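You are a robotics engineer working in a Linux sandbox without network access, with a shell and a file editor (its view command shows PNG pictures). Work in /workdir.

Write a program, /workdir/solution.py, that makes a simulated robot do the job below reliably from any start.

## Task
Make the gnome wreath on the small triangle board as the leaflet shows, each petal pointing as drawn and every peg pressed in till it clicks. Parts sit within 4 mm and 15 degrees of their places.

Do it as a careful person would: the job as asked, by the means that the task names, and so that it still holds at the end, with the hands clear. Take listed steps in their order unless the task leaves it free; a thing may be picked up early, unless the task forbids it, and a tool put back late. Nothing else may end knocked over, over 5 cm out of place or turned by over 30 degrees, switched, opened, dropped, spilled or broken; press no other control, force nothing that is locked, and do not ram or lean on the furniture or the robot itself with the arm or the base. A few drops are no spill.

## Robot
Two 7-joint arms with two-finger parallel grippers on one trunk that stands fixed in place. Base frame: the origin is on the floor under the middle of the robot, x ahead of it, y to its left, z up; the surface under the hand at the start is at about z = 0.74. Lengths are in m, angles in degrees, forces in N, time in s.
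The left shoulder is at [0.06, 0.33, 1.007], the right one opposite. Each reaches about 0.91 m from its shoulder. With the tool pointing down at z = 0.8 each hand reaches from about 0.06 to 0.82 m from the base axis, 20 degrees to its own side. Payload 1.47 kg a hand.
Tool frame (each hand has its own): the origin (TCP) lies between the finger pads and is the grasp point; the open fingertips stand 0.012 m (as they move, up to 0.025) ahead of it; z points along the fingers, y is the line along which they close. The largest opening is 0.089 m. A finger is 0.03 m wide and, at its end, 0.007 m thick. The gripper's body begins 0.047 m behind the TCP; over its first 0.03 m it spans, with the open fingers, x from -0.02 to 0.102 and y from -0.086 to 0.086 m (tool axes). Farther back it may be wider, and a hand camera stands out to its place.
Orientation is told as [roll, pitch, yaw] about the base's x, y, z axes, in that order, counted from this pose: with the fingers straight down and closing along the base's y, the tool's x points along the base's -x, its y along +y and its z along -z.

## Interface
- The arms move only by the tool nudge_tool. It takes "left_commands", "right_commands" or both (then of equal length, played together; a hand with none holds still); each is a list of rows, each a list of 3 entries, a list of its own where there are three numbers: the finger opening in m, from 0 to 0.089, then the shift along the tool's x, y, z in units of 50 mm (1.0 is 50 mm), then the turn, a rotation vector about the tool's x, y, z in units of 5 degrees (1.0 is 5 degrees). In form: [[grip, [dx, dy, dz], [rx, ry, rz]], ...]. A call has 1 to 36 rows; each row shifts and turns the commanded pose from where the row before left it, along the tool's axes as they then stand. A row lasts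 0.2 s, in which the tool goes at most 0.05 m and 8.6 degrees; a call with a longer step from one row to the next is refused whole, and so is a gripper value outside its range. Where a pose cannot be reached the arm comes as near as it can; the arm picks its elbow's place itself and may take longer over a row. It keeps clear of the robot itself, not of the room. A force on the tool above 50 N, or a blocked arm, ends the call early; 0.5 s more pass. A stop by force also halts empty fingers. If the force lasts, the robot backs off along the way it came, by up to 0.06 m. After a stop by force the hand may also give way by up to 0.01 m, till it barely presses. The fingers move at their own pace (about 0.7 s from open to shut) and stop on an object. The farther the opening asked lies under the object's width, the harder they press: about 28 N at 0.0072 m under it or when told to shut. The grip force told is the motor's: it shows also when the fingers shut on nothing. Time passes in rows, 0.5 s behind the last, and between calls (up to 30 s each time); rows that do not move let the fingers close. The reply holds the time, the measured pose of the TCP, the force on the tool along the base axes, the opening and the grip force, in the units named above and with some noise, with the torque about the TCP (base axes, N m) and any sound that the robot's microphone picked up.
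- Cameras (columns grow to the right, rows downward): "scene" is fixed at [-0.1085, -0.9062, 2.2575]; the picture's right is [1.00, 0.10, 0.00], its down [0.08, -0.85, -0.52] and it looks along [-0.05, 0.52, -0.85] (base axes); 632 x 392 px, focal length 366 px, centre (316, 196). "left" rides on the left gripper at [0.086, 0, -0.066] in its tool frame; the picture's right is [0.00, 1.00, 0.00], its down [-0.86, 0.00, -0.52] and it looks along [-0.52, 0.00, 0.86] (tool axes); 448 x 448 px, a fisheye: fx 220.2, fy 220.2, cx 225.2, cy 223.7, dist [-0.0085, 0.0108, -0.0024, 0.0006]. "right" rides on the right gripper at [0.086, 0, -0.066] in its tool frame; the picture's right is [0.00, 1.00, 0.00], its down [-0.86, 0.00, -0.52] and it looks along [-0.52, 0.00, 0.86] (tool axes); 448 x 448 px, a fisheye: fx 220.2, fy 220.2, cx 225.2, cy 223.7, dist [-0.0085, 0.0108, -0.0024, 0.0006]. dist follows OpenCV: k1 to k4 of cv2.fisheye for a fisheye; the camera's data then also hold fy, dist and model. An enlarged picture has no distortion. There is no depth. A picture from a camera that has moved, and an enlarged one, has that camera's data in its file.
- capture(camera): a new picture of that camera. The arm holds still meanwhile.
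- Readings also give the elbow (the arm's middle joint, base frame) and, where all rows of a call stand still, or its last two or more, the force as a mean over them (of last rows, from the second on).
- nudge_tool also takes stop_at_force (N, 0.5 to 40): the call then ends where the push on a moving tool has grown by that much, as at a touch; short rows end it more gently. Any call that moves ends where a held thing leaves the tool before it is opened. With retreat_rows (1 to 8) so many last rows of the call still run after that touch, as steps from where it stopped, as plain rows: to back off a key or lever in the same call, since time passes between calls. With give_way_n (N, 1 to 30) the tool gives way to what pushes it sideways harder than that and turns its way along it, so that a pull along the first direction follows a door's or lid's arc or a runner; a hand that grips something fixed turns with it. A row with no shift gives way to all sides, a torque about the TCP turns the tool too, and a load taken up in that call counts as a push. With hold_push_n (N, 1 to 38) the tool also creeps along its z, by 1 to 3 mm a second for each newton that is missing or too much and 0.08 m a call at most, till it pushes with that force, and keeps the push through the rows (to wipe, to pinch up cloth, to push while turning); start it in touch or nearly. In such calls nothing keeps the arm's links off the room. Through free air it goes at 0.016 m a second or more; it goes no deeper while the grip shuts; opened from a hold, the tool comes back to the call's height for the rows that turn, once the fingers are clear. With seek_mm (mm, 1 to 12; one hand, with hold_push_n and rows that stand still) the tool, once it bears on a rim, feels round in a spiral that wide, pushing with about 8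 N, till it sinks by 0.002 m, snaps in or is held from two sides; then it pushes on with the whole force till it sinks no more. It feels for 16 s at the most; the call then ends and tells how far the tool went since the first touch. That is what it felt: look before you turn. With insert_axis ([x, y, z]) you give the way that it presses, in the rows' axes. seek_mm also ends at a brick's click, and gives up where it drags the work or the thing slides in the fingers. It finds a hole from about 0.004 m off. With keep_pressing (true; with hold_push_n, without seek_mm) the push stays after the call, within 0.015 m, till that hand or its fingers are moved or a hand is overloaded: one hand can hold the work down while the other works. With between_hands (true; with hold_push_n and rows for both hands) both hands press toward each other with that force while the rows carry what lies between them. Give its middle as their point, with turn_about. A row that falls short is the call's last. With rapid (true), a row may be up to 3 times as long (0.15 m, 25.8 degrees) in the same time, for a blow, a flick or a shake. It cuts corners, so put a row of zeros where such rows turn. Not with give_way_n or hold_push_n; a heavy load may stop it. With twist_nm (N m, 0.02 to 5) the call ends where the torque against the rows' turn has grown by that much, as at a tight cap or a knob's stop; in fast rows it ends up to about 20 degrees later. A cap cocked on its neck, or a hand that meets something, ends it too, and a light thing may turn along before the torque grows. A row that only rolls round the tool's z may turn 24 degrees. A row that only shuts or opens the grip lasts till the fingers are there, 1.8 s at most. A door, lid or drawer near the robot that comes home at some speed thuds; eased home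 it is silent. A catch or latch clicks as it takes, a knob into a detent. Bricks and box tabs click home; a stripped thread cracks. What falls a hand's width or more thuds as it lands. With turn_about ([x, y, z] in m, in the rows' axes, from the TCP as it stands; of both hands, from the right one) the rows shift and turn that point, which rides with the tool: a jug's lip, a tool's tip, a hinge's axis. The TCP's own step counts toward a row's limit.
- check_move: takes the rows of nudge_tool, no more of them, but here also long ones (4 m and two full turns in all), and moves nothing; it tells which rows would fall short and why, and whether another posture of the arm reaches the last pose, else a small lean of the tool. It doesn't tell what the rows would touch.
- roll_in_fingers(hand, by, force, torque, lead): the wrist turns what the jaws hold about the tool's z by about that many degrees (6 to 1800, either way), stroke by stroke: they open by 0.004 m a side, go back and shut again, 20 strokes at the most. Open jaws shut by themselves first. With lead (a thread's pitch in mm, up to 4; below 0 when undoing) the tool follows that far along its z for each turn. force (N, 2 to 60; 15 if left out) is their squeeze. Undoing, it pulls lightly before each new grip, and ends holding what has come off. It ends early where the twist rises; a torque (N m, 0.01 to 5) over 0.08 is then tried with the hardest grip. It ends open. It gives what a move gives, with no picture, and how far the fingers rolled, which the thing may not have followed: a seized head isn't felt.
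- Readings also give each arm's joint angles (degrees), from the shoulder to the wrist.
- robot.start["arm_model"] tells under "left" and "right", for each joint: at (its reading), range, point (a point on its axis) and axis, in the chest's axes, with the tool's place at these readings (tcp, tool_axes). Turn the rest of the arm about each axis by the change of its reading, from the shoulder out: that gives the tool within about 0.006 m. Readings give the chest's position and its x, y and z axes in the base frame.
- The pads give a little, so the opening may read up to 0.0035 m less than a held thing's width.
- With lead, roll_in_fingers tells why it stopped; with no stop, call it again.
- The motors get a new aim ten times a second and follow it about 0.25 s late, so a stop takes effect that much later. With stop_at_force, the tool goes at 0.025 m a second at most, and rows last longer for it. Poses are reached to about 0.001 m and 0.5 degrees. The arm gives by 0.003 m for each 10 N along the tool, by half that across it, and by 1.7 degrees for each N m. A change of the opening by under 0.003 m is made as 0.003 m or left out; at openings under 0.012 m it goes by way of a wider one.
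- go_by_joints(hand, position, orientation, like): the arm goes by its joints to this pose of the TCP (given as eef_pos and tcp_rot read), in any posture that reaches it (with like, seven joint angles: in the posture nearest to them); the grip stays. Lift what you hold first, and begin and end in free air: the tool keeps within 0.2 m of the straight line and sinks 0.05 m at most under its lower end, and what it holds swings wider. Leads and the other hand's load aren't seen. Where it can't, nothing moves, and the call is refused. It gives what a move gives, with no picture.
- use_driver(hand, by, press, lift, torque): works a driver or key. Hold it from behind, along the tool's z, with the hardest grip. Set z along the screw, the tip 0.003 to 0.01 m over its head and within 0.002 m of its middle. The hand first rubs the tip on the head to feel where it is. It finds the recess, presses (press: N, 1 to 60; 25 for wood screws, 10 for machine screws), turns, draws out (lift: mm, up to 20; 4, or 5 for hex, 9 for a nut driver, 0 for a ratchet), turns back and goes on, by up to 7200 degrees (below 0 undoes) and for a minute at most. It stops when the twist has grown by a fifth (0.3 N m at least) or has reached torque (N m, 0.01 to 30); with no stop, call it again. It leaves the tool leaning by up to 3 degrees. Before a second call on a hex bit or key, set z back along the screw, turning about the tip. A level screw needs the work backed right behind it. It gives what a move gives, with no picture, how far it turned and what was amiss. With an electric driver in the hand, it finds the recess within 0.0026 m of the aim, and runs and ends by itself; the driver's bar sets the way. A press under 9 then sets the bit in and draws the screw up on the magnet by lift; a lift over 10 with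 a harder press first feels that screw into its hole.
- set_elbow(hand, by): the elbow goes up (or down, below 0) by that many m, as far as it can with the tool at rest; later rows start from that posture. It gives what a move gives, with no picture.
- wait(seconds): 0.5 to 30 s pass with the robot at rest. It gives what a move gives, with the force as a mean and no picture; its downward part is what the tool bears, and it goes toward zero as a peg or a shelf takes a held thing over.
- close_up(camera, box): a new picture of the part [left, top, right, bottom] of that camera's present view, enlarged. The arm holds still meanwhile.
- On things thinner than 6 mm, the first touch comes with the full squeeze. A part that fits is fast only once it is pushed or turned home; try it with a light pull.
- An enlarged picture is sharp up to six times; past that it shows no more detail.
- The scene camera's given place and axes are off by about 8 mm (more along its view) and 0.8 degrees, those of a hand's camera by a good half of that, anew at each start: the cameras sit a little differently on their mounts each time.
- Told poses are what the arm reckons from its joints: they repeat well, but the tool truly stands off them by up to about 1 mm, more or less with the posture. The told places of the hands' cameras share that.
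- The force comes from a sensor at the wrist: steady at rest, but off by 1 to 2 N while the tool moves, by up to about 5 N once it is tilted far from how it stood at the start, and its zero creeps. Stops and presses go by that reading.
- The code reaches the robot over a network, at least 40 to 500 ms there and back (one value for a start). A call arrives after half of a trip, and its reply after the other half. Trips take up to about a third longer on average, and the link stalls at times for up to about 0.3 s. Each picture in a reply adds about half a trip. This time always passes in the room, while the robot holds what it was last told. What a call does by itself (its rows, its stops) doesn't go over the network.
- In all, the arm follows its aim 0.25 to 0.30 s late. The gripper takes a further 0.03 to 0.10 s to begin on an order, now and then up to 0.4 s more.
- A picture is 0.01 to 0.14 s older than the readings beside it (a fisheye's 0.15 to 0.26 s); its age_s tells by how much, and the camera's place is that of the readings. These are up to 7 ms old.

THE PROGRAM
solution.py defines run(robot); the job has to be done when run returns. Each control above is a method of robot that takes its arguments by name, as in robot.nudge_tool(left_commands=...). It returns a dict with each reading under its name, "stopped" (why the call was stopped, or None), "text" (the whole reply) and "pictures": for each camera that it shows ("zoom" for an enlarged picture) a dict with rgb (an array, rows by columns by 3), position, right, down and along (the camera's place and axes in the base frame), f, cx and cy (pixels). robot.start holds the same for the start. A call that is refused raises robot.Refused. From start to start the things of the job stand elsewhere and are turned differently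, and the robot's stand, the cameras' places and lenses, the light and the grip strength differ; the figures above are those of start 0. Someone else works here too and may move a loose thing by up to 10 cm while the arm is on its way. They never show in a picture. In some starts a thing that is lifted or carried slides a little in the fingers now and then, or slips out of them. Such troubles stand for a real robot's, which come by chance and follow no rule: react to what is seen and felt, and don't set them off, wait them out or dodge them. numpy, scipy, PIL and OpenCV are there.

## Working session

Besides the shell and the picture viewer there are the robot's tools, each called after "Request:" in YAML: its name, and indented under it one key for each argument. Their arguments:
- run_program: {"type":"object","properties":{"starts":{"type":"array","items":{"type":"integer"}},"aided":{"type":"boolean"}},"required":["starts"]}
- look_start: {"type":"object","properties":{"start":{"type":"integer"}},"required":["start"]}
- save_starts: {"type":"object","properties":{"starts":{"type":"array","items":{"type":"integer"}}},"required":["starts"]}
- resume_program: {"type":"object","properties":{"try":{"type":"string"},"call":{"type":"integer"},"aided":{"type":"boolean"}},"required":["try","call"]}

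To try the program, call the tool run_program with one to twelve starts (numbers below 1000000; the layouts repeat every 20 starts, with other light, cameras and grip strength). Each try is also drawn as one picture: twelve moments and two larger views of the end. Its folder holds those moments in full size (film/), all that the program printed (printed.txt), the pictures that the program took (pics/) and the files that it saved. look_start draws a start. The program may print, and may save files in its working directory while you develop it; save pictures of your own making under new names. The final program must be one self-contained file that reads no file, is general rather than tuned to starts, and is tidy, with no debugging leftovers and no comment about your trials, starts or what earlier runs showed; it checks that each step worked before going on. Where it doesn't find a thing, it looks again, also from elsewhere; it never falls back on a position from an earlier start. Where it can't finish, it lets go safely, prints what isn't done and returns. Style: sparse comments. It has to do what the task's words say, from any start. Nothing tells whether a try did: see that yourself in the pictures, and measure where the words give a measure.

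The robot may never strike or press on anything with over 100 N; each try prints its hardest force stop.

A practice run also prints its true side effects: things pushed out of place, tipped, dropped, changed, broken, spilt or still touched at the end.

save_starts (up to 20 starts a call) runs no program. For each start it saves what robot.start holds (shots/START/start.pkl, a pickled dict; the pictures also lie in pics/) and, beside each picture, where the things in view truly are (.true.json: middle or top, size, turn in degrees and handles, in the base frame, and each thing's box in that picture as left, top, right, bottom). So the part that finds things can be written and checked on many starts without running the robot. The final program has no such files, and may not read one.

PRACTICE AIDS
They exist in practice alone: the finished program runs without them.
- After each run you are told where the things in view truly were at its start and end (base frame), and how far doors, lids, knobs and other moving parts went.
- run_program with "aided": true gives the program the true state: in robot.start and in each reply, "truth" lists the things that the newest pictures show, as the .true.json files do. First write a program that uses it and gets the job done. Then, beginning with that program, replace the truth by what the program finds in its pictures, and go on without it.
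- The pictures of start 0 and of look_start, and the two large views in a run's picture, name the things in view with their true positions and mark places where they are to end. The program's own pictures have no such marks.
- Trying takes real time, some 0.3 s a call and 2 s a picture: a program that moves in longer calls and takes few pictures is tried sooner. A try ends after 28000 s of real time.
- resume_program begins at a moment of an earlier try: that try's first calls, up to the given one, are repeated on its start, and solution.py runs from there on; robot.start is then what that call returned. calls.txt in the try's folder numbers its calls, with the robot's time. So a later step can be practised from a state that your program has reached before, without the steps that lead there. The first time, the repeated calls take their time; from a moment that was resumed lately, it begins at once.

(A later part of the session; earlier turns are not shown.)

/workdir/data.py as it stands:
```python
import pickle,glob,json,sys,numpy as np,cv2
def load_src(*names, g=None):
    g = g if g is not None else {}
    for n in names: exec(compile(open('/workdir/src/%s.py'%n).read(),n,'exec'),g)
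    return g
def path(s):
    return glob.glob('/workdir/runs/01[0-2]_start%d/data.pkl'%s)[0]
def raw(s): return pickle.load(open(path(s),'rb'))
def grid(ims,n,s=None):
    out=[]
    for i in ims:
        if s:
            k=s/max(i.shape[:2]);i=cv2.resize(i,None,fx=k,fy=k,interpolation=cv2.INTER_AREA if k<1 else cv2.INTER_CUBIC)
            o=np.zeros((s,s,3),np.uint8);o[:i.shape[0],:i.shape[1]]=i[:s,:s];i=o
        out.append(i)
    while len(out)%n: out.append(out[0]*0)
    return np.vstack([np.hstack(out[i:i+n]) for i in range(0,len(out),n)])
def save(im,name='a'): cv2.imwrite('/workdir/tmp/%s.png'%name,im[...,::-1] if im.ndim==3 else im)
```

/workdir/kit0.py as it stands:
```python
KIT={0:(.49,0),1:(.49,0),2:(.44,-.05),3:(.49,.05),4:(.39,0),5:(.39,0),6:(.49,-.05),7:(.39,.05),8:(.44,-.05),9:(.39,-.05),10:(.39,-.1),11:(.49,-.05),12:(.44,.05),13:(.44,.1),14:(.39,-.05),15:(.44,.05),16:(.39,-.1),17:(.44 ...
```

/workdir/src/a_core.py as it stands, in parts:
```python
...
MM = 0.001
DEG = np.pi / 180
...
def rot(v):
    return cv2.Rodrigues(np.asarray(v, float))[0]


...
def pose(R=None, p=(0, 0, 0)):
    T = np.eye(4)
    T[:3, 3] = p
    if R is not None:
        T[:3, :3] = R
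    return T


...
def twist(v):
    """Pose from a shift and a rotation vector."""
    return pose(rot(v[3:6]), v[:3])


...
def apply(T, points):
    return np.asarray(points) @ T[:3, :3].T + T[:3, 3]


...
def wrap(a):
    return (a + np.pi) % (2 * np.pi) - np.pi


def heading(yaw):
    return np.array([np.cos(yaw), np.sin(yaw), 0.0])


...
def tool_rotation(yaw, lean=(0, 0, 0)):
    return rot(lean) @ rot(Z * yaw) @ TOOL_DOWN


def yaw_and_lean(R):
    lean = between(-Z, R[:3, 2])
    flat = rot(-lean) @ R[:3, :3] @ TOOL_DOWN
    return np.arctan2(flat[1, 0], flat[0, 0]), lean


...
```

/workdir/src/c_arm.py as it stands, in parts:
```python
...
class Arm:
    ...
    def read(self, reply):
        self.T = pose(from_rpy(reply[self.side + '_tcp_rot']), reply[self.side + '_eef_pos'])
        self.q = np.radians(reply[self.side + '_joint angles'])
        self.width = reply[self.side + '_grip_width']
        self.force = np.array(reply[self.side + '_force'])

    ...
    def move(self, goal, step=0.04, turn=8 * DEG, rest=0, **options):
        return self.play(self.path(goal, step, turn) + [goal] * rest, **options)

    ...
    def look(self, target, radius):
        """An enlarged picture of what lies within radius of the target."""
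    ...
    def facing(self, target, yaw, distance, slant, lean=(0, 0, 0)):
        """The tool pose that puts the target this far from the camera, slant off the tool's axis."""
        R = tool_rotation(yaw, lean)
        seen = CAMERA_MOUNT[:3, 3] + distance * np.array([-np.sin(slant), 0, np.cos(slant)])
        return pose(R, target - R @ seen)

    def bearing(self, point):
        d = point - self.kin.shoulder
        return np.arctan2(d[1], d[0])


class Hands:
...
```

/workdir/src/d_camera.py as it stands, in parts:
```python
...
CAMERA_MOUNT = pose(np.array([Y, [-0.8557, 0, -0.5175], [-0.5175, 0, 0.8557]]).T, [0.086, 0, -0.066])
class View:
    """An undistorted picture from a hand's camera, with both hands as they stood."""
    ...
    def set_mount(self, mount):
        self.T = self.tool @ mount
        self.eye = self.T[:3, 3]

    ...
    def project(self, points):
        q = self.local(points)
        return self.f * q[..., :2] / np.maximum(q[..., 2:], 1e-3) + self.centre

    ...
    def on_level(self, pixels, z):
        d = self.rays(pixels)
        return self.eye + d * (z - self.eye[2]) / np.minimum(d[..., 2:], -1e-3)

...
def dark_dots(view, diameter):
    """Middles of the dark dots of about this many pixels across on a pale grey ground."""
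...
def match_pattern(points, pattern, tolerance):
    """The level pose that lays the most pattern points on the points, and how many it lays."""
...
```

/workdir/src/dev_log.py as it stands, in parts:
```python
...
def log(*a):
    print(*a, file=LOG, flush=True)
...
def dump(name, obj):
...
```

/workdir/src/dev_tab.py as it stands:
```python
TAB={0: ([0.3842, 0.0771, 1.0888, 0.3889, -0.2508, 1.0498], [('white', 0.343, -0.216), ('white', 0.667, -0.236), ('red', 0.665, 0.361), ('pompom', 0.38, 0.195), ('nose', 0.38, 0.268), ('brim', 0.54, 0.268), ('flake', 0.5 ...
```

View /workdir/tmp/a.png

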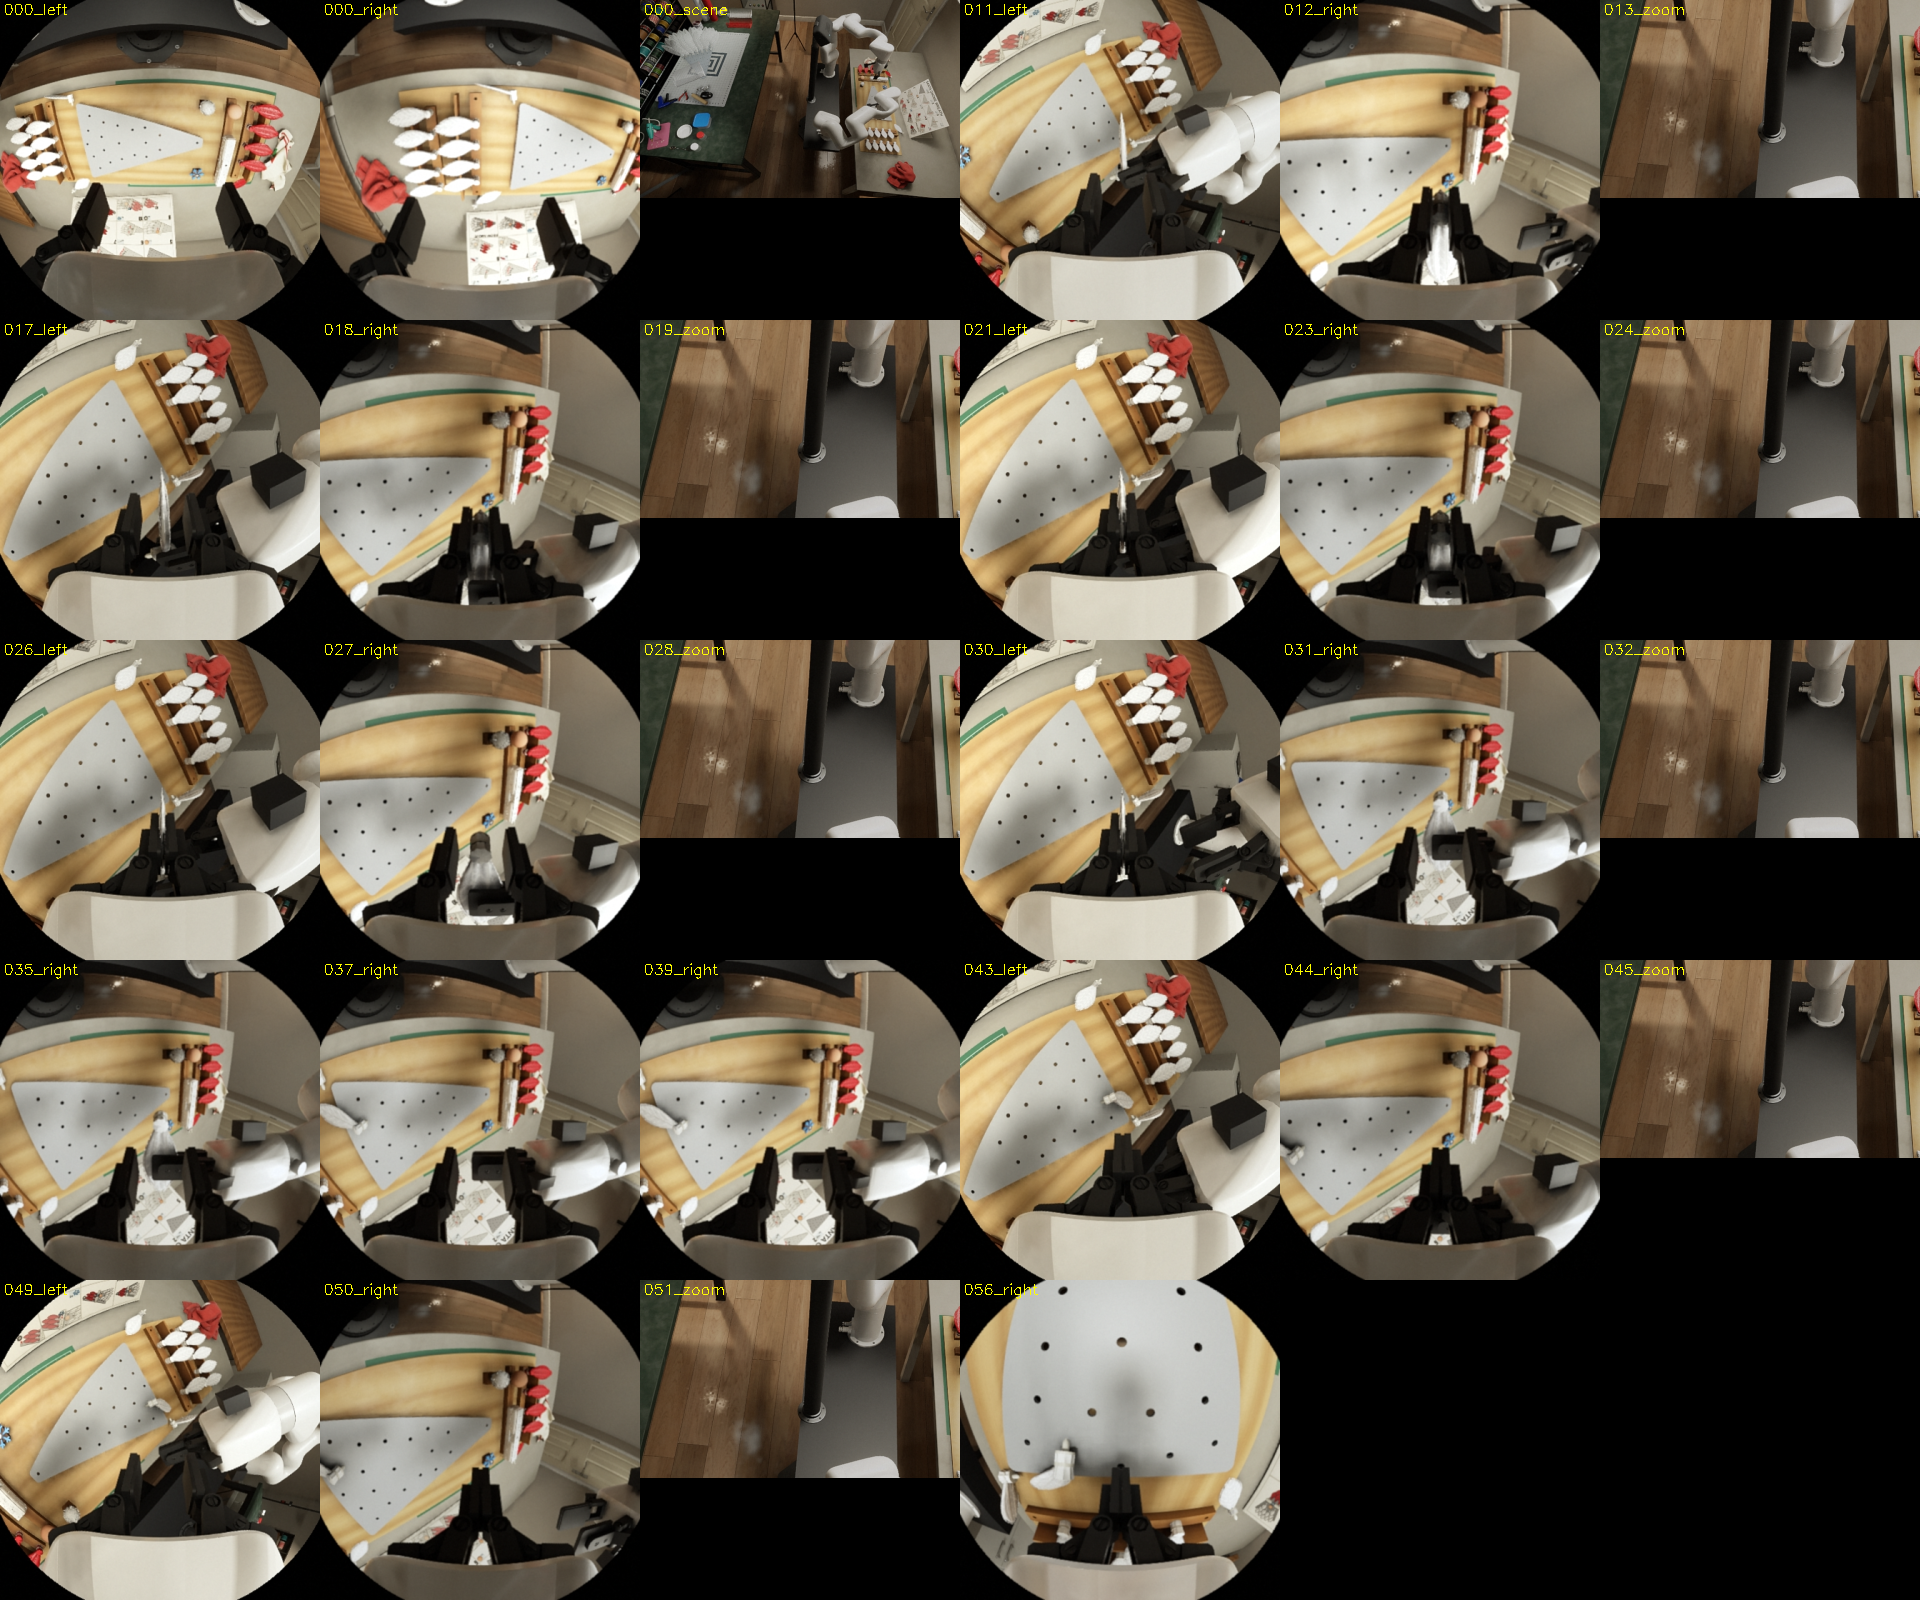

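```bash
cd /workdir && python3 -c "
from data import *
ims=[]
for n,(x,y) in (('031_right',(235,270)),('035_right',(235,270)),('030_left',(225,260)),('017_left',(225,260)),('027_right',(225,300)),('012_right',(225,300))):
    i=cv2.imread('runs/013_start0/pics/%s.png'%n)[y-80:y+80,x-80:x+80,::-1]; ims.append(np.clip(255*(i/255.)**0.7,0,255).astype(np.uint8))
save(grid(ims,3,560))
"
```

```text
(no output)
```

View /workdir/tmp/a.png

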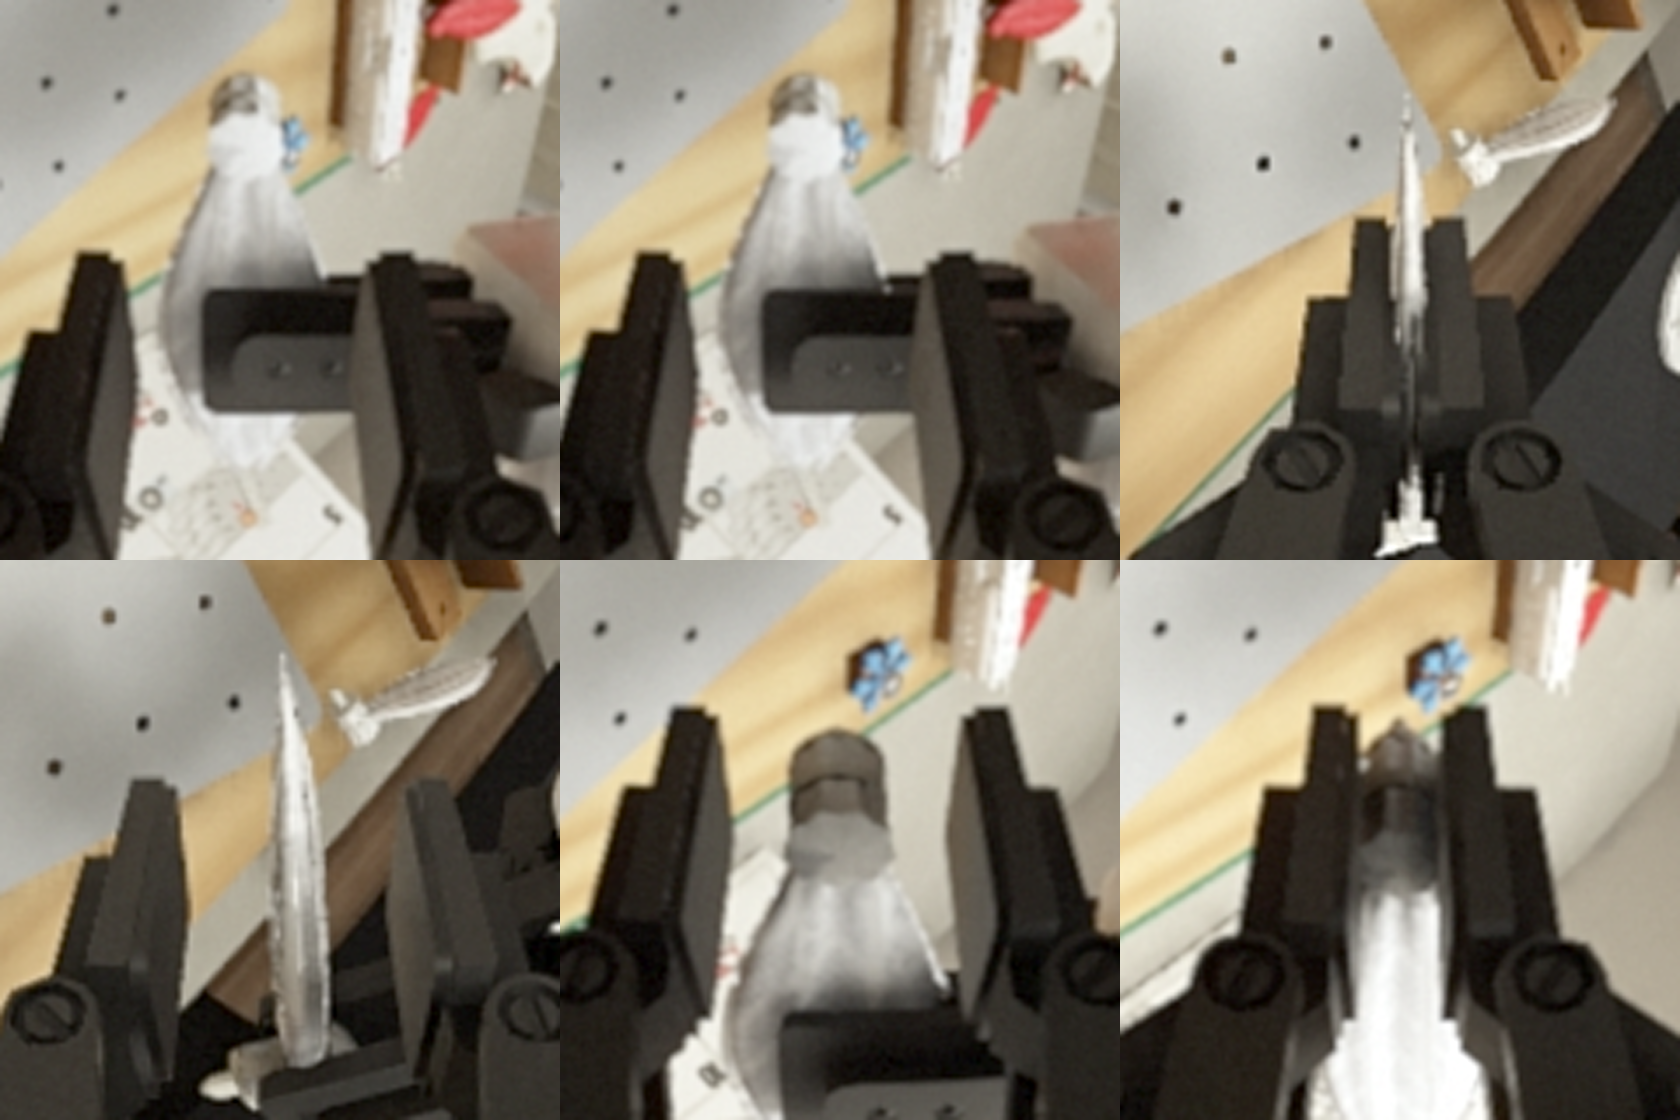

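```bash
cd /workdir
cat > cal_all.py <<'EOF'
from data import *
from kit0 import KIT
load_src('a_core','d_camera',g=globals())
HOLES = np.array([(-44,-134,0),(0,-146,0),(44,-134,0),(-88,-121,0),(88,-121,0),(-22,-94,0),(22,-94,0),(-66,-81,0),(66,-81,0),(-54,-41,0),(0,-43,0),(54,-41,0),(-40,0,0),(40,0,0),(-46,35,0),(0,35,0),(46,35,0),(-23,75,0),(23,75,0),(0,182,0)])*MM
def V(d,m=None): return View(d,d['side'],d['tool'],d['mount'] if m is None else m,d['hands'])
def level(x): return pose(rot(Z*x[3]),x[:3])
def calib(vs,B,yawprior=0.002):
    dots=[dark_dots(v,6.5*MM*v.f/np.linalg.norm(v.eye-B[:3,3])) for v in vs]
    x=np.r_[np.zeros(6),B[:3,3],0]
    for it,tol in enumerate((18,10,4,2)):
        O=[]
        for v,u in zip(vs,dots):
            d,j=cKDTree(v.on_level(u,x[8])).query(apply(level(x[6:]),HOLES)); ok=d<tol*MM; O.append((np.nonzero(ok)[0],u[j[ok]]))
        def res(x):
            out=[]
            for v,(j,u) in zip(vs,O):
                v.set_mount(CAMERA_MOUNT@twist(x[:6])); out.append((v.project(apply(level(x[6:]),HOLES[j]))-u).ravel())
            return np.concatenate(out+[x[:3]/0.02,x[3:6]/0.05,np.full(30,x[9]/yawprior)])
        s=least_squares(res,x,loss='soft_l1',f_scale=0.3,x_scale=1e-3); x=s.x; res(x)
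    return s,O
if __name__=='__main__':
    R={}
    for s in range(20):
        d=raw(s)
        for side in('left','right'):
            r,O=calib([V(c) for c in d['cal'] if c['side']==side],d['board']);R[s,side]=r
            print(s,side,[len(o[0]) for o in O],'rms %.2f'%np.sqrt(np.mean(r.fun**2)),np.round(r.x*1000,1).tolist())
    pickle.dump({k:(CAMERA_MOUNT@twist(r.x[:6]),level(r.x[6:])) for k,r in R.items()},open('cals.pkl','wb'))
EOF
python3 cal_all.py
```

```text
0 left [20, 15, 20, 20, 20] rms 0.16 [-1.5, 3.0, -5.7, -12.0, -3.2, 2.9, 490.0, -2.5, 761.6, 0.0]
0 right [20, 20, 19, 20, 20] rms 0.20 [0.0, -4.9, 1.8, -0.3, -1.3, -4.0, 490.3, -3.7, 762.2, 0.0]
1 left [20, 15, 20, 20, 20] rms 0.25 [2.2, 2.4, -6.6, 4.3, -2.4, 0.0, 489.5, -2.7, 762.0, 0.0]
1 right [19, 20, 19, 20, 20] rms 0.15 [-1.1, 1.0, 3.4, 3.0, 5.0, 0.8, 490.3, -2.9, 762.1, 0.0]
2 left [20, 16, 20, 20, 20] rms 0.09 [-4.5, -0.7, -6.5, 1.1, 0.9, -0.5, 440.4, -53.0, 762.3, -0.0]
2 right [19, 20, 16, 20, 20] rms 0.38 [0.1, -5.2, 7.6, 0.8, 3.7, 6.9, 440.1, -51.8, 761.6, -0.0]
3 left [20, 15, 20, 20, 20] rms 0.10 [0.7, -0.8, 0.9, -2.4, 13.2, 2.5, 489.7, 46.6, 762.1, -0.0]
3 right [19, 20, 19, 20, 20] rms 0.27 [0.8, -4.2, 8.1, -3.1, -1.5, -6.1, 490.3, 46.6, 762.7, -0.0]
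4 left [20, 16, 20, 20, 20] rms 0.20 [0.3, -2.6, -2.8, -2.7, 2.2, -3.4, 389.4, -3.2, 763.3, 0.0]
4 right [19, 20, 19, 20, 20] rms 0.18 [-0.4, -6.0, 6.8, -3.4, -4.3, 6.4, 389.5, -2.2, 762.0, -0.0]
5 left [20, 15, 20, 20, 20] rms 0.13 [2.5, -4.3, -2.1, 4.3, -0.1, 1.4, 390.4, -3.3, 762.5, -0.0]
5 right [19, 20, 19, 20, 20] rms 0.13 [-2.4, 2.5, -4.5, 3.0, 6.7, 0.3, 389.9, -3.1, 762.3, -0.0]
6 left [20, 13, 20, 20, 19] rms 0.14 [-6.9, 0.0, 14.4, -4.6, -12.2, -4.7, 489.2, -52.5, 762.6, 0.0]
6 right [20, 20, 19, 20, 20] rms 0.15 [0.7, 0.2, 4.3, -11.0, 5.6, 1.5, 490.1, -52.9, 762.1, -0.0]
7 left [20, 14, 20, 20, 20] rms 0.12 [-3.2, 1.0, 0.4, -2.1, -1.5, 5.4, 390.1, 47.0, 762.1, -0.0]
7 right [19, 20, 19, 20, 20] rms 0.20 [-2.8, -1.5, -0.0, 8.6, 5.5, -1.3, 389.5, 47.4, 761.9, -0.0]
8 left [20, 16, 20, 20, 19] rms 0.16 [1.2, 2.2, 4.4, 6.7, 8.8, 9.5, 439.5, -53.2, 762.2, 0.0]
8 right [20, 20, 17, 20, 20] rms 0.23 [1.7, -3.2, -0.1, -0.3, 0.2, -4.8, 439.9, -53.4, 762.5, 0.0]
9 left [20, 16, 20, 20, 20] rms 0.23 [-5.0, 3.1, -11.5, -3.2, 2.6, 1.1, 389.3, -52.4, 761.7, 0.0]
9 right [19, 20, 18, 20, 20] rms 0.12 [-2.2, -2.5, 5.8, -6.0, -0.8, 6.3, 389.8, -53.1, 762.5, -0.0]
10 left [20, 16, 20, 20, 19] rms 0.22 [-1.3, 2.2, -1.5, -1.0, 0.9, 7.9, 389.8, -103.2, 762.2, 0.0]
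10 right [20, 20, 20, 20, 20] rms 0.46 [4.7, -1.0, -6.1, 4.4, 9.0, 2.7, 390.3, -103.2, 762.7, 0.0]
11 left [20, 16, 20, 20, 20] rms 0.15 [-0.2, 0.2, -2.2, 9.7, -1.0, 1.8, 490.0, -52.7, 762.4, -0.0]
11 right [19, 20, 19, 20, 20] rms 0.18 [2.9, -0.9, 4.0, -0.4, -8.6, -1.6, 490.2, -52.8, 762.1, 0.0]
12 left [20, 14, 20, 20, 20] rms 0.32 [-3.4, -2.7, -5.1, -3.6, -6.4, -8.9, 438.9, 47.4, 763.2, -0.0]
12 right [20, 20, 19, 20, 20] rms 0.09 [0.0, -1.4, -5.7, 4.1, 0.1, 6.5, 439.9, 47.5, 761.9, 0.0]
13 left [20, 15, 20, 20, 20] rms 0.25 [5.0, 2.0, -1.8, -6.4, -0.9, -1.4, 439.9, 97.3, 761.8, 0.0]
13 right [20, 20, 18, 20, 20] rms 0.15 [-1.1, -1.7, -3.6, 0.8, -8.0, -1.3, 440.5, 97.1, 762.3, -0.0]
14 left [20, 16, 20, 20, 19] rms 0.17 [-3.1, -1.5, 3.4, 0.6, 1.6, -2.4, 390.8, -52.8, 761.9, -0.0]
14 right [20, 20, 19, 20, 20] rms 0.11 [-0.5, 0.7, -1.1, 4.5, 1.1, -0.0, 390.2, -53.1, 761.8, 0.0]
15 left [20, 15, 20, 20, 20] rms 0.10 [-3.0, -1.8, -3.9, 0.6, 2.9, 2.3, 440.4, 46.6, 762.1, -0.0]
15 right [19, 20, 19, 20, 20] rms 0.10 [-5.4, 3.1, -0.9, -3.5, -3.4, 7.4, 440.2, 47.0, 762.2, 0.0]
16 left [20, 16, 20, 20, 19] rms 0.17 [-2.5, 4.2, -0.0, 3.5, 2.8, -1.7, 389.9, -102.8, 761.8, -0.0]
16 right [20, 20, 19, 20, 20] rms 0.15 [-1.4, 2.4, -1.8, 2.7, 7.3, 3.0, 390.1, -102.4, 761.7, -0.0]
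17 left [20, 14, 20, 20, 20] rms 0.12 [-4.4, 3.6, -4.3, 6.3, 4.2, -8.0, 440.1, 47.5, 761.9, -0.0]
17 right [20, 20, 19, 20, 20] rms 0.25 [4.7, 0.7, -6.2, 11.4, -0.5, -11.0, 440.6, 47.1, 762.2, 0.0]
18 left [20, 16, 19, 20, 19] rms 0.11 [6.8, -3.8, -6.1, -0.2, -10.3, -4.2, 390.2, -102.7, 761.8, 0.0]
18 right [20, 20, 19, 20, 20] rms 0.09 [-2.8, -0.8, -2.9, -2.8, -0.5, -0.2, 389.9, -102.8, 762.3, -0.0]
19 left [20, 16, 20, 20, 20] rms 0.23 [0.9, -1.8, -7.0, 2.8, -6.7, 4.5, 541.3, -52.8, 762.7, 0.0]
19 right [20, 20, 19, 20, 20] rms 0.12 [5.4, -4.4, -6.1, -2.2, -8.1, 0.8, 540.1, -52.9, 761.7, -0.0]
```

```bash
cd /workdir && cat > st0.py <<'EOF'
from cal_all import *
import time
CAL=pickle.load(open('cals.pkl','rb'))
def views(s,ds): return [V(d,CAL[s,d['side']][0]) for d in ds]
def sweep(vs,lo,hi,cell,zs,sig=1.5):
    n=np.ceil((hi-lo)/cell).astype(int)
    G=[]
    for v in vs:
        g=np.log(v.rgb.astype(np.float32)+12)
        px=cell*v.f/np.linalg.norm(v.eye-np.r_[(lo+hi)/2,zs[0]])
        g=cv2.GaussianBlur(g,(0,0),max(0.8*px,.7))
        G.append(g)
    out=[];en=[]
    for z in zs:
        S=0;E=0;N=0
        for v,g in zip(vs,G):
            A=np.array([[cell,0,lo[0]],[0,cell,lo[1]],[0,0,z]])-np.outer(v.eye,Z)
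            K=np.array([[v.f,0,v.centre[0]],[0,v.f,v.centre[1]],[0,0,1]])
            Hm=K@v.T[:3,:3].T@A
            w=cv2.warpPerspective(g,Hm,tuple(n),flags=cv2.INTER_LINEAR|cv2.WARP_INVERSE_MAP,borderValue=(np.nan,)*3)
            d=np.concatenate([cv2.Sobel(w,-1,1,0),cv2.Sobel(w,-1,0,1)],2)/8
            ok=np.isfinite(d.sum(2));d[~ok]=0
            m=np.sqrt(cv2.GaussianBlur((d*d).sum(2),(0,0),1.0)+0.03**2)
            d/=m[...,None]
            S=S+d;E=E+(d*d).sum(2);N=N+ok
        c=((S*S).sum(2)-E)/np.maximum(N*(N-1),6)
        out.append(cv2.GaussianBlur(c.astype(np.float32),(0,0),sig))
    return np.array(out)
if __name__=='__main__':
    ims=[]
    for s,k in ((15,1),(15,2),(15,5),(6,0),(2,2),(18,3)):
        name,T,ds=raw(s)['close'][k];vs=views(s,ds)
        zs=np.arange(0.736,0.83,0.001);t=time.time()
        c=sweep(vs,T[:2]-.075,T[:2]+.075,0.0007,zs);print(time.time()-t)
        b=c.argmax(0);m=c.max(0)
        im=cv2.applyColorMap((b*255/len(zs)).astype(np.uint8),cv2.COLORMAP_TURBO)[...,::-1]*(m>0.35)[...,None]
        v=vs[3];yy,xx=np.mgrid[:im.shape[0],:im.shape[1]];P=np.stack([xx*.0007+T[0]-.075,yy*.0007+T[1]-.075,0*xx+.76],-1);u=v.project(P).astype(np.float32)
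        ims+=[cv2.remap(v.rgb,u[...,0],u[...,1],1),im.astype(np.uint8)]
    save(grid(ims,4,440))
EOF
python3 st0.py
```

```text
2.1989643573760986
2.07633113861084
2.2563672065734863
2.3705062866210938
2.2666494846343994
2.248486042022705
```

View /workdir/tmp/a.png

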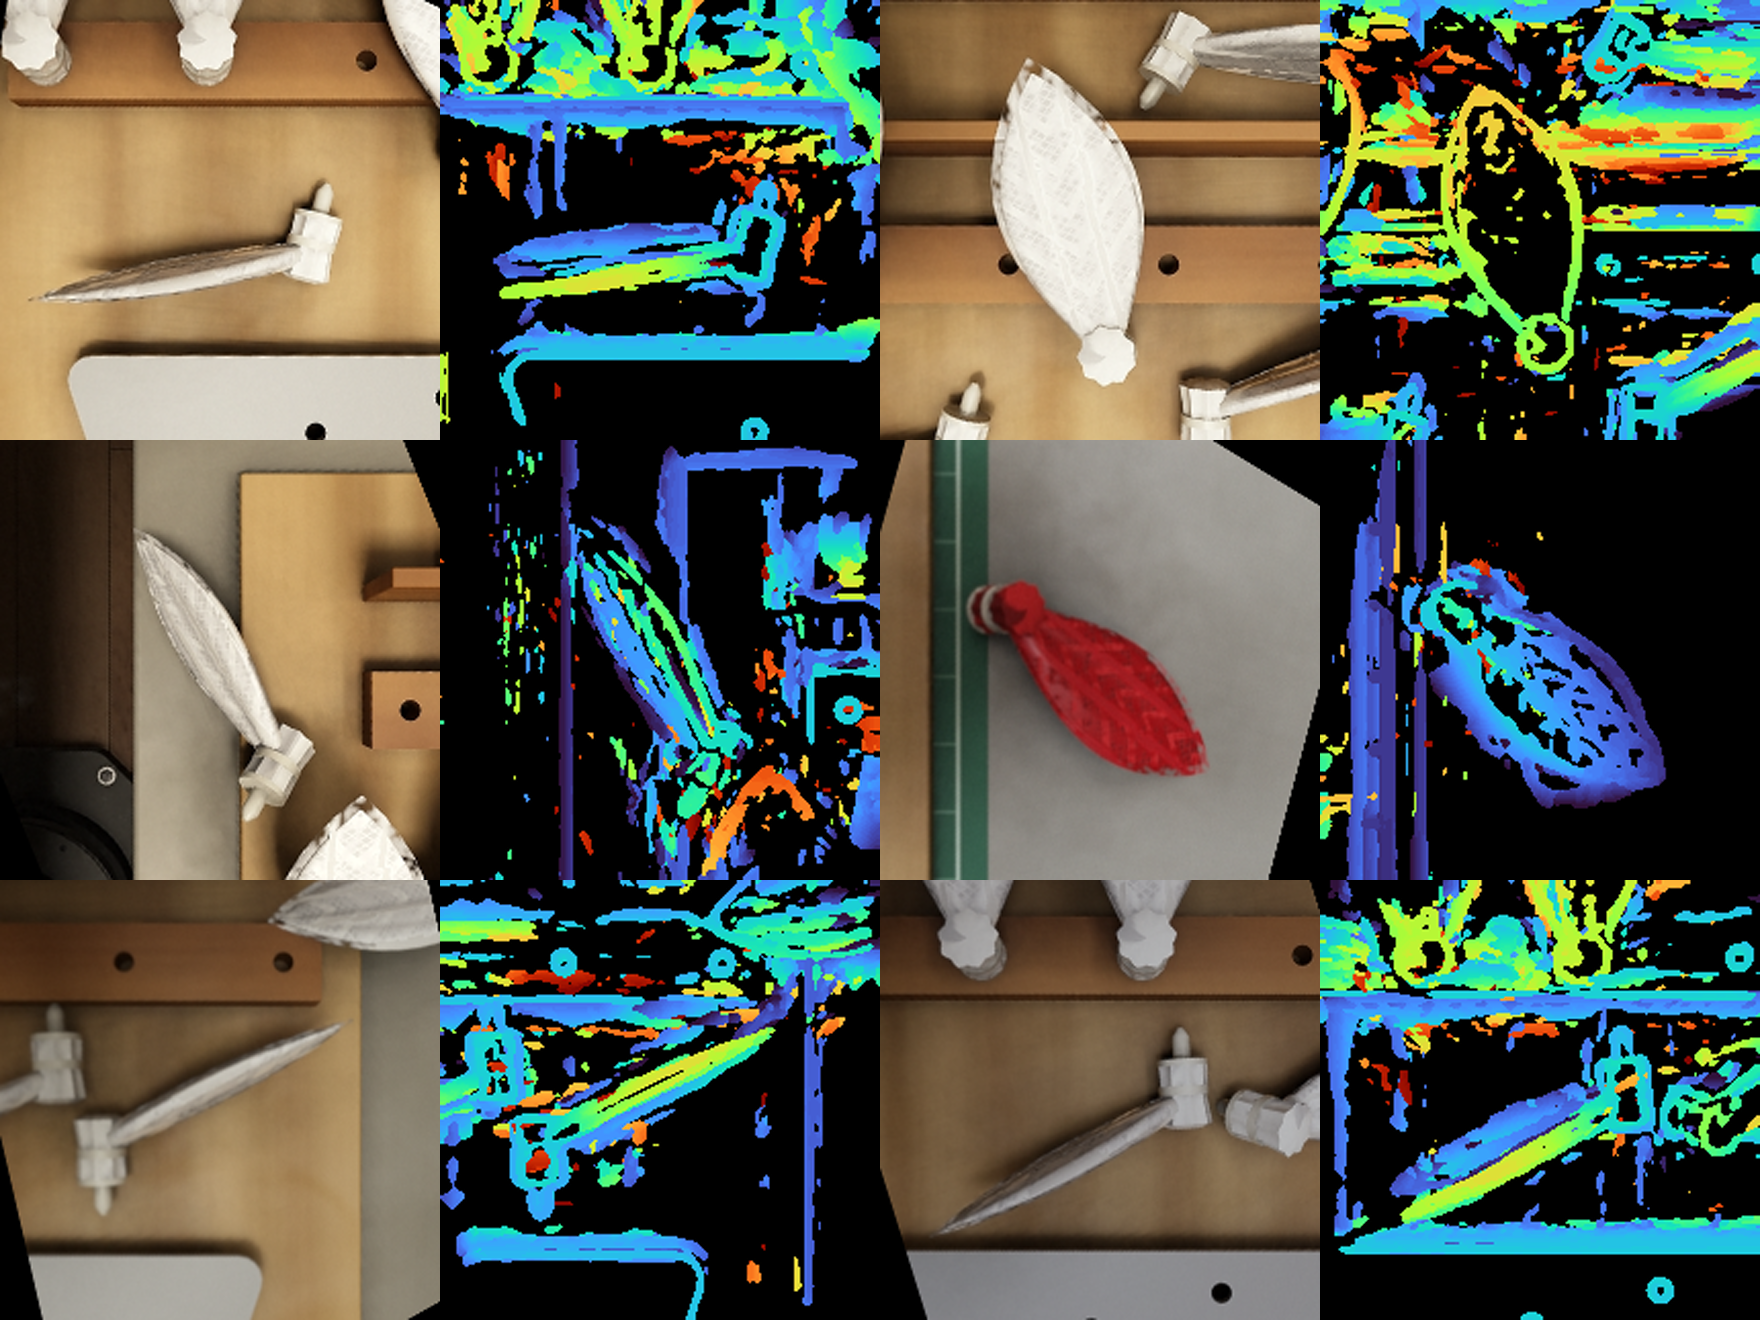

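```bash
cd /workdir && python3 - <<'EOF'
exec(open('src/dev_tab.py').read())
for s in TAB: print(s,[(n,round(x,3),round(y,3)) for n,x,y in TAB[s][1]])
EOF
python3 -c "
from data import *
d=raw(12)
save(grid([v['rgb'] for v in d['survey'][:4]]+[d['start']['pictures']['left']['rgb'],d['first']['rgb']],3,448))"
```

```text
0 [('white', 0.343, -0.216), ('white', 0.667, -0.236), ('red', 0.665, 0.361), ('pompom', 0.38, 0.195), ('nose', 0.38, 0.268), ('brim', 0.54, 0.268), ('flake', 0.597, 0.193), ('red', 0.43, 0.37), ('white', 0.463, -0.3)]
1 [('white', 0.694, -0.328), ('nose', 0.428, 0.21), ('brim', 0.67, 0.265)]
2 [('white', 0.548, -0.258), ('white', 0.462, -0.268), ('white', 0.627, -0.342), ('red', 0.301, 0.374), ('red', 0.599, 0.335)]
3 [('white', 0.654, -0.354), ('white', 0.549, -0.142), ('red', 0.664, 0.443)]
4 [('white', 0.599, -0.399), ('white', 0.579, -0.251), ('red', 0.581, 0.403), ('nose', 0.315, 0.14), ('pompom', 0.612, 0.215), ('flake', 0.565, 0.265)]
5 [('white', 0.539, -0.227), ('white', 0.583, -0.373), ('white', 0.335, -0.2), ('red', 0.551, 0.401), ('flake', 0.575, 0.275)]
6 [('white', 0.529, -0.261), ('white', 0.66, -0.448), ('red', 0.709, 0.285)]
7 [('white', 0.535, -0.238), ('white', 0.415, -0.167), ('white', 0.547, -0.364), ('red', 0.275, 0.492)]
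8 [('white', 0.291, -0.3), ('white', 0.475, -0.257), ('white', 0.583, -0.454), ('flake', 0.612, 0.2)]
9 [('white', 0.307, -0.257), ('white', 0.575, -0.451), ('red', 0.281, 0.375), ('red', 0.448, 0.33), ('red', 0.52, 0.36)]
10 [('white', 0.33, -0.311), ('white', 0.547, -0.33), ('white', 0.555, -0.496), ('red', 0.609, 0.261), ('nose', 0.31, 0.125)]
11 [('white', 0.53, -0.261), ('white', 0.696, -0.314), ('white', 0.653, -0.455), ('red', 0.658, 0.315)]
12 [('white', 0.433, -0.153), ('white', 0.654, -0.358), ('red', 0.604, 0.423), ('pompom', 0.66, 0.28)]
13 [('white', 0.621, -0.298), ('white', 0.634, -0.188), ('white', 0.372, -0.112), ('red', 0.275, 0.464), ('red', 0.614, 0.445), ('flake', 0.612, 0.343)]
14 [('white', 0.567, -0.353), ('white', 0.58, -0.444), ('red', 0.594, 0.267)]
15 [('white', 0.358, -0.152), ('white', 0.438, -0.221), ('white', 0.516, -0.168), ('white', 0.619, -0.278), ('white', 0.262, -0.33), ('white', 0.505, -0.273), ('red', 0.565, 0.444)]
16 [('white', 0.34, -0.298), ('white', 0.459, -0.308), ('white', 0.579, -0.459), ('red', 0.583, 0.236), ('nose', 0.578, 0.132)]
17 [('white', 0.291, -0.175), ('white', 0.576, -0.232), ('white', 0.517, -0.165), ('white', 0.396, -0.157), ('white', 0.623, -0.32), ('red', 0.295, 0.497), ('red', 0.597, 0.412)]
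18 [('white', 0.438, -0.32), ('white', 0.343, -0.307), ('white', 0.581, -0.465), ('white', 0.498, -0.427), ('red', 0.543, 0.271), ('flake', 0.572, 0.166)]
19 [('white', 0.445, -0.259), ('white', 0.628, -0.252), ('white', 0.716, -0.369), ('red', 0.674, 0.304), ('flake', 0.71, 0.182)]
```

View /workdir/tmp/a.png

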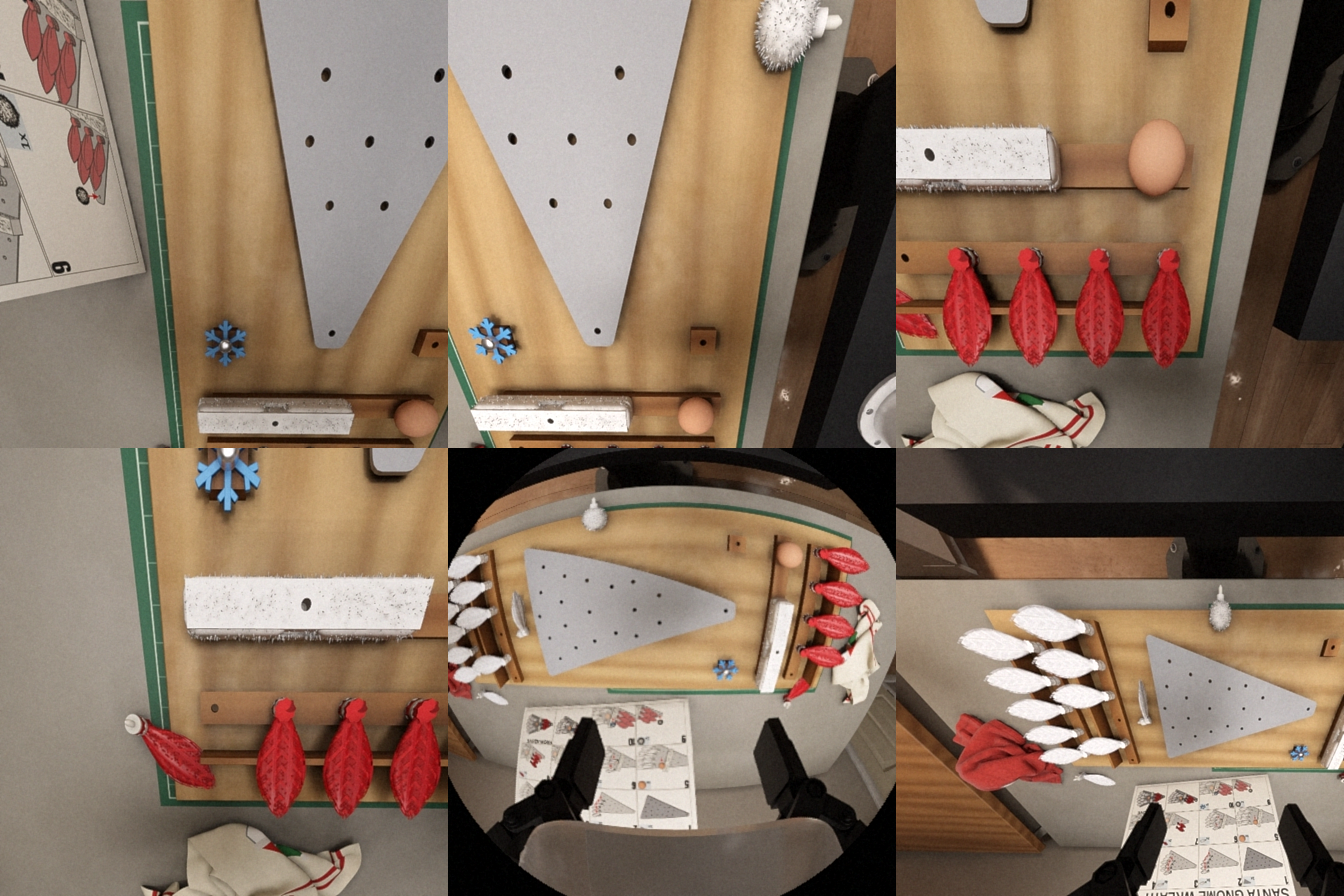

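```bash
cd /workdir && python3 - <<'EOF'
s=open('src/dev_tab.py').read()
s+="\nTAB[12][1][-1]=('pompom',0.295,0.04)\n"
open('src/dev_tab.py','w').write(s)
EOF
cat > src/dev_collect2.py <<'EOF'
HOLES = np.array([(-44,-134,0),(0,-146,0),(44,-134,0),(-88,-121,0),(88,-121,0),(-22,-94,0),(22,-94,0),(-66,-81,0),(66,-81,0),(-54,-41,0),(0,-43,0),(54,-41,0),(-40,0,0),(40,0,0),(-46,35,0),(0,35,0),(46,35,0),(-23,75,0),(23,75,0),(0,182,0)])*MM
def over(a, eyes):
    now = yaw_and_lean(a.aim)[0]
    best = None
    for turn in np.arange(0, 271, 30) * DEG:
        yaw = a.sign * turn
        Ts = [pose(tool_rotation(yaw), e - tool_rotation(yaw) @ CAMERA_MOUNT[:3, 3]) for e in eyes]
        d = np.array([np.linalg.norm((T[:3, 3] - a.kin.shoulder)[:2]) for T in Ts])
        cost = 20 * max(0, d.max() - 0.62) + 20 * max(0, 0.28 - d.min()) + 0.2 * abs(wrap(yaw - now)) + 0.05 * abs(turn - 2)
        if best is None or cost < best[0]: best = cost, Ts
    for T in best[1]:
        r = (T[:3, 3] - a.kin.shoulder) * [1, 1, 0]; d = np.linalg.norm(r)
        if d > 0.665: T[:3, 3] -= r * (1 - 0.665 / d)
    return best[1]
def run(robot):
    H = Hands(robot); L, R = H
    key = np.array(robot.start['left_eef_pos'] + robot.start['right_eef_pos'])
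    s = min(TAB, key=lambda s: np.abs(key - TAB[s][0]).sum())
    out = dict(layout=s, cal=[], survey=[], close=[], start=robot.start)
    def park(a): a.move(pose(tool_rotation(a.sign * 45 * DEG), [0.36, a.sign * 0.45, 1.05]))
    park(R)
    L.move(pose(tool_rotation(0), [0.47, 0.03, 1.06]), rest=2)
    v = L.look(np.array([0.46, 0.0, 0.762]), 0.25); out['first'] = v
    d = dark_dots(v, 6.5 * MM * v.f / 0.36)
    B, n = match_pattern(v.on_level(d, 0.762), HOLES, 5 * MM)
    log('board', len(d), n, B[:3, 3]); out['board'] = B
    for a in (L, R):
        T = B[:3, 3]; az = a.bearing(T); out_ax = np.cross(heading(az), Z)
        for turn, lean in ((0, 0 * Z), (90, heading(az) * 25 * DEG), (90, -heading(az) * 25 * DEG), (180, out_ax * 30 * DEG)):
            a.move(a.facing(T, az + a.sign * (turn + 20) * DEG, 0.24, 15 * DEG, lean), rest=2)
            out['cal'].append(a.look(T, 0.16))
        for k, x in enumerate((0.21, 0.09, -0.03, -0.15)):
            ys = np.arange(4) * 0.13 + (0.0 if k % 2 else 0.065)
            eyes = [apply(B, [x, a.sign * y, 0.28]) for y in (ys[::-1] if k % 2 else ys)]
            for T in over(a, eyes):
                a.move(T, rest=2)
                e = (a.T @ a.mount)[:3, 3]
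                out['survey'].append(a.look(e - Z * 0.28, 0.3))
        for name, x, y in TAB[s][1]:
            if (name == 'white') != (a is R): continue
            P = np.array([x + 0.006, y - 0.007, 0.76]); vs = []
            for T in over(a, [P + 0.2 * Z + 0.08 * heading(k * 60 * DEG + 0.3) for k in range(6)]):
                a.move(T, rest=2)
                vs.append(a.look(P, 0.11 if name == 'brim' else 0.08))
            out['close'].append((name, P, vs))
        park(a)
    dump('data', out)
EOF
cat src/a_core.py src/c_arm.py src/d_camera.py src/dev_log.py src/dev_tab.py src/dev_collect2.py > solution.py; python3 -c "import solution"
```

```text
(no output)
```

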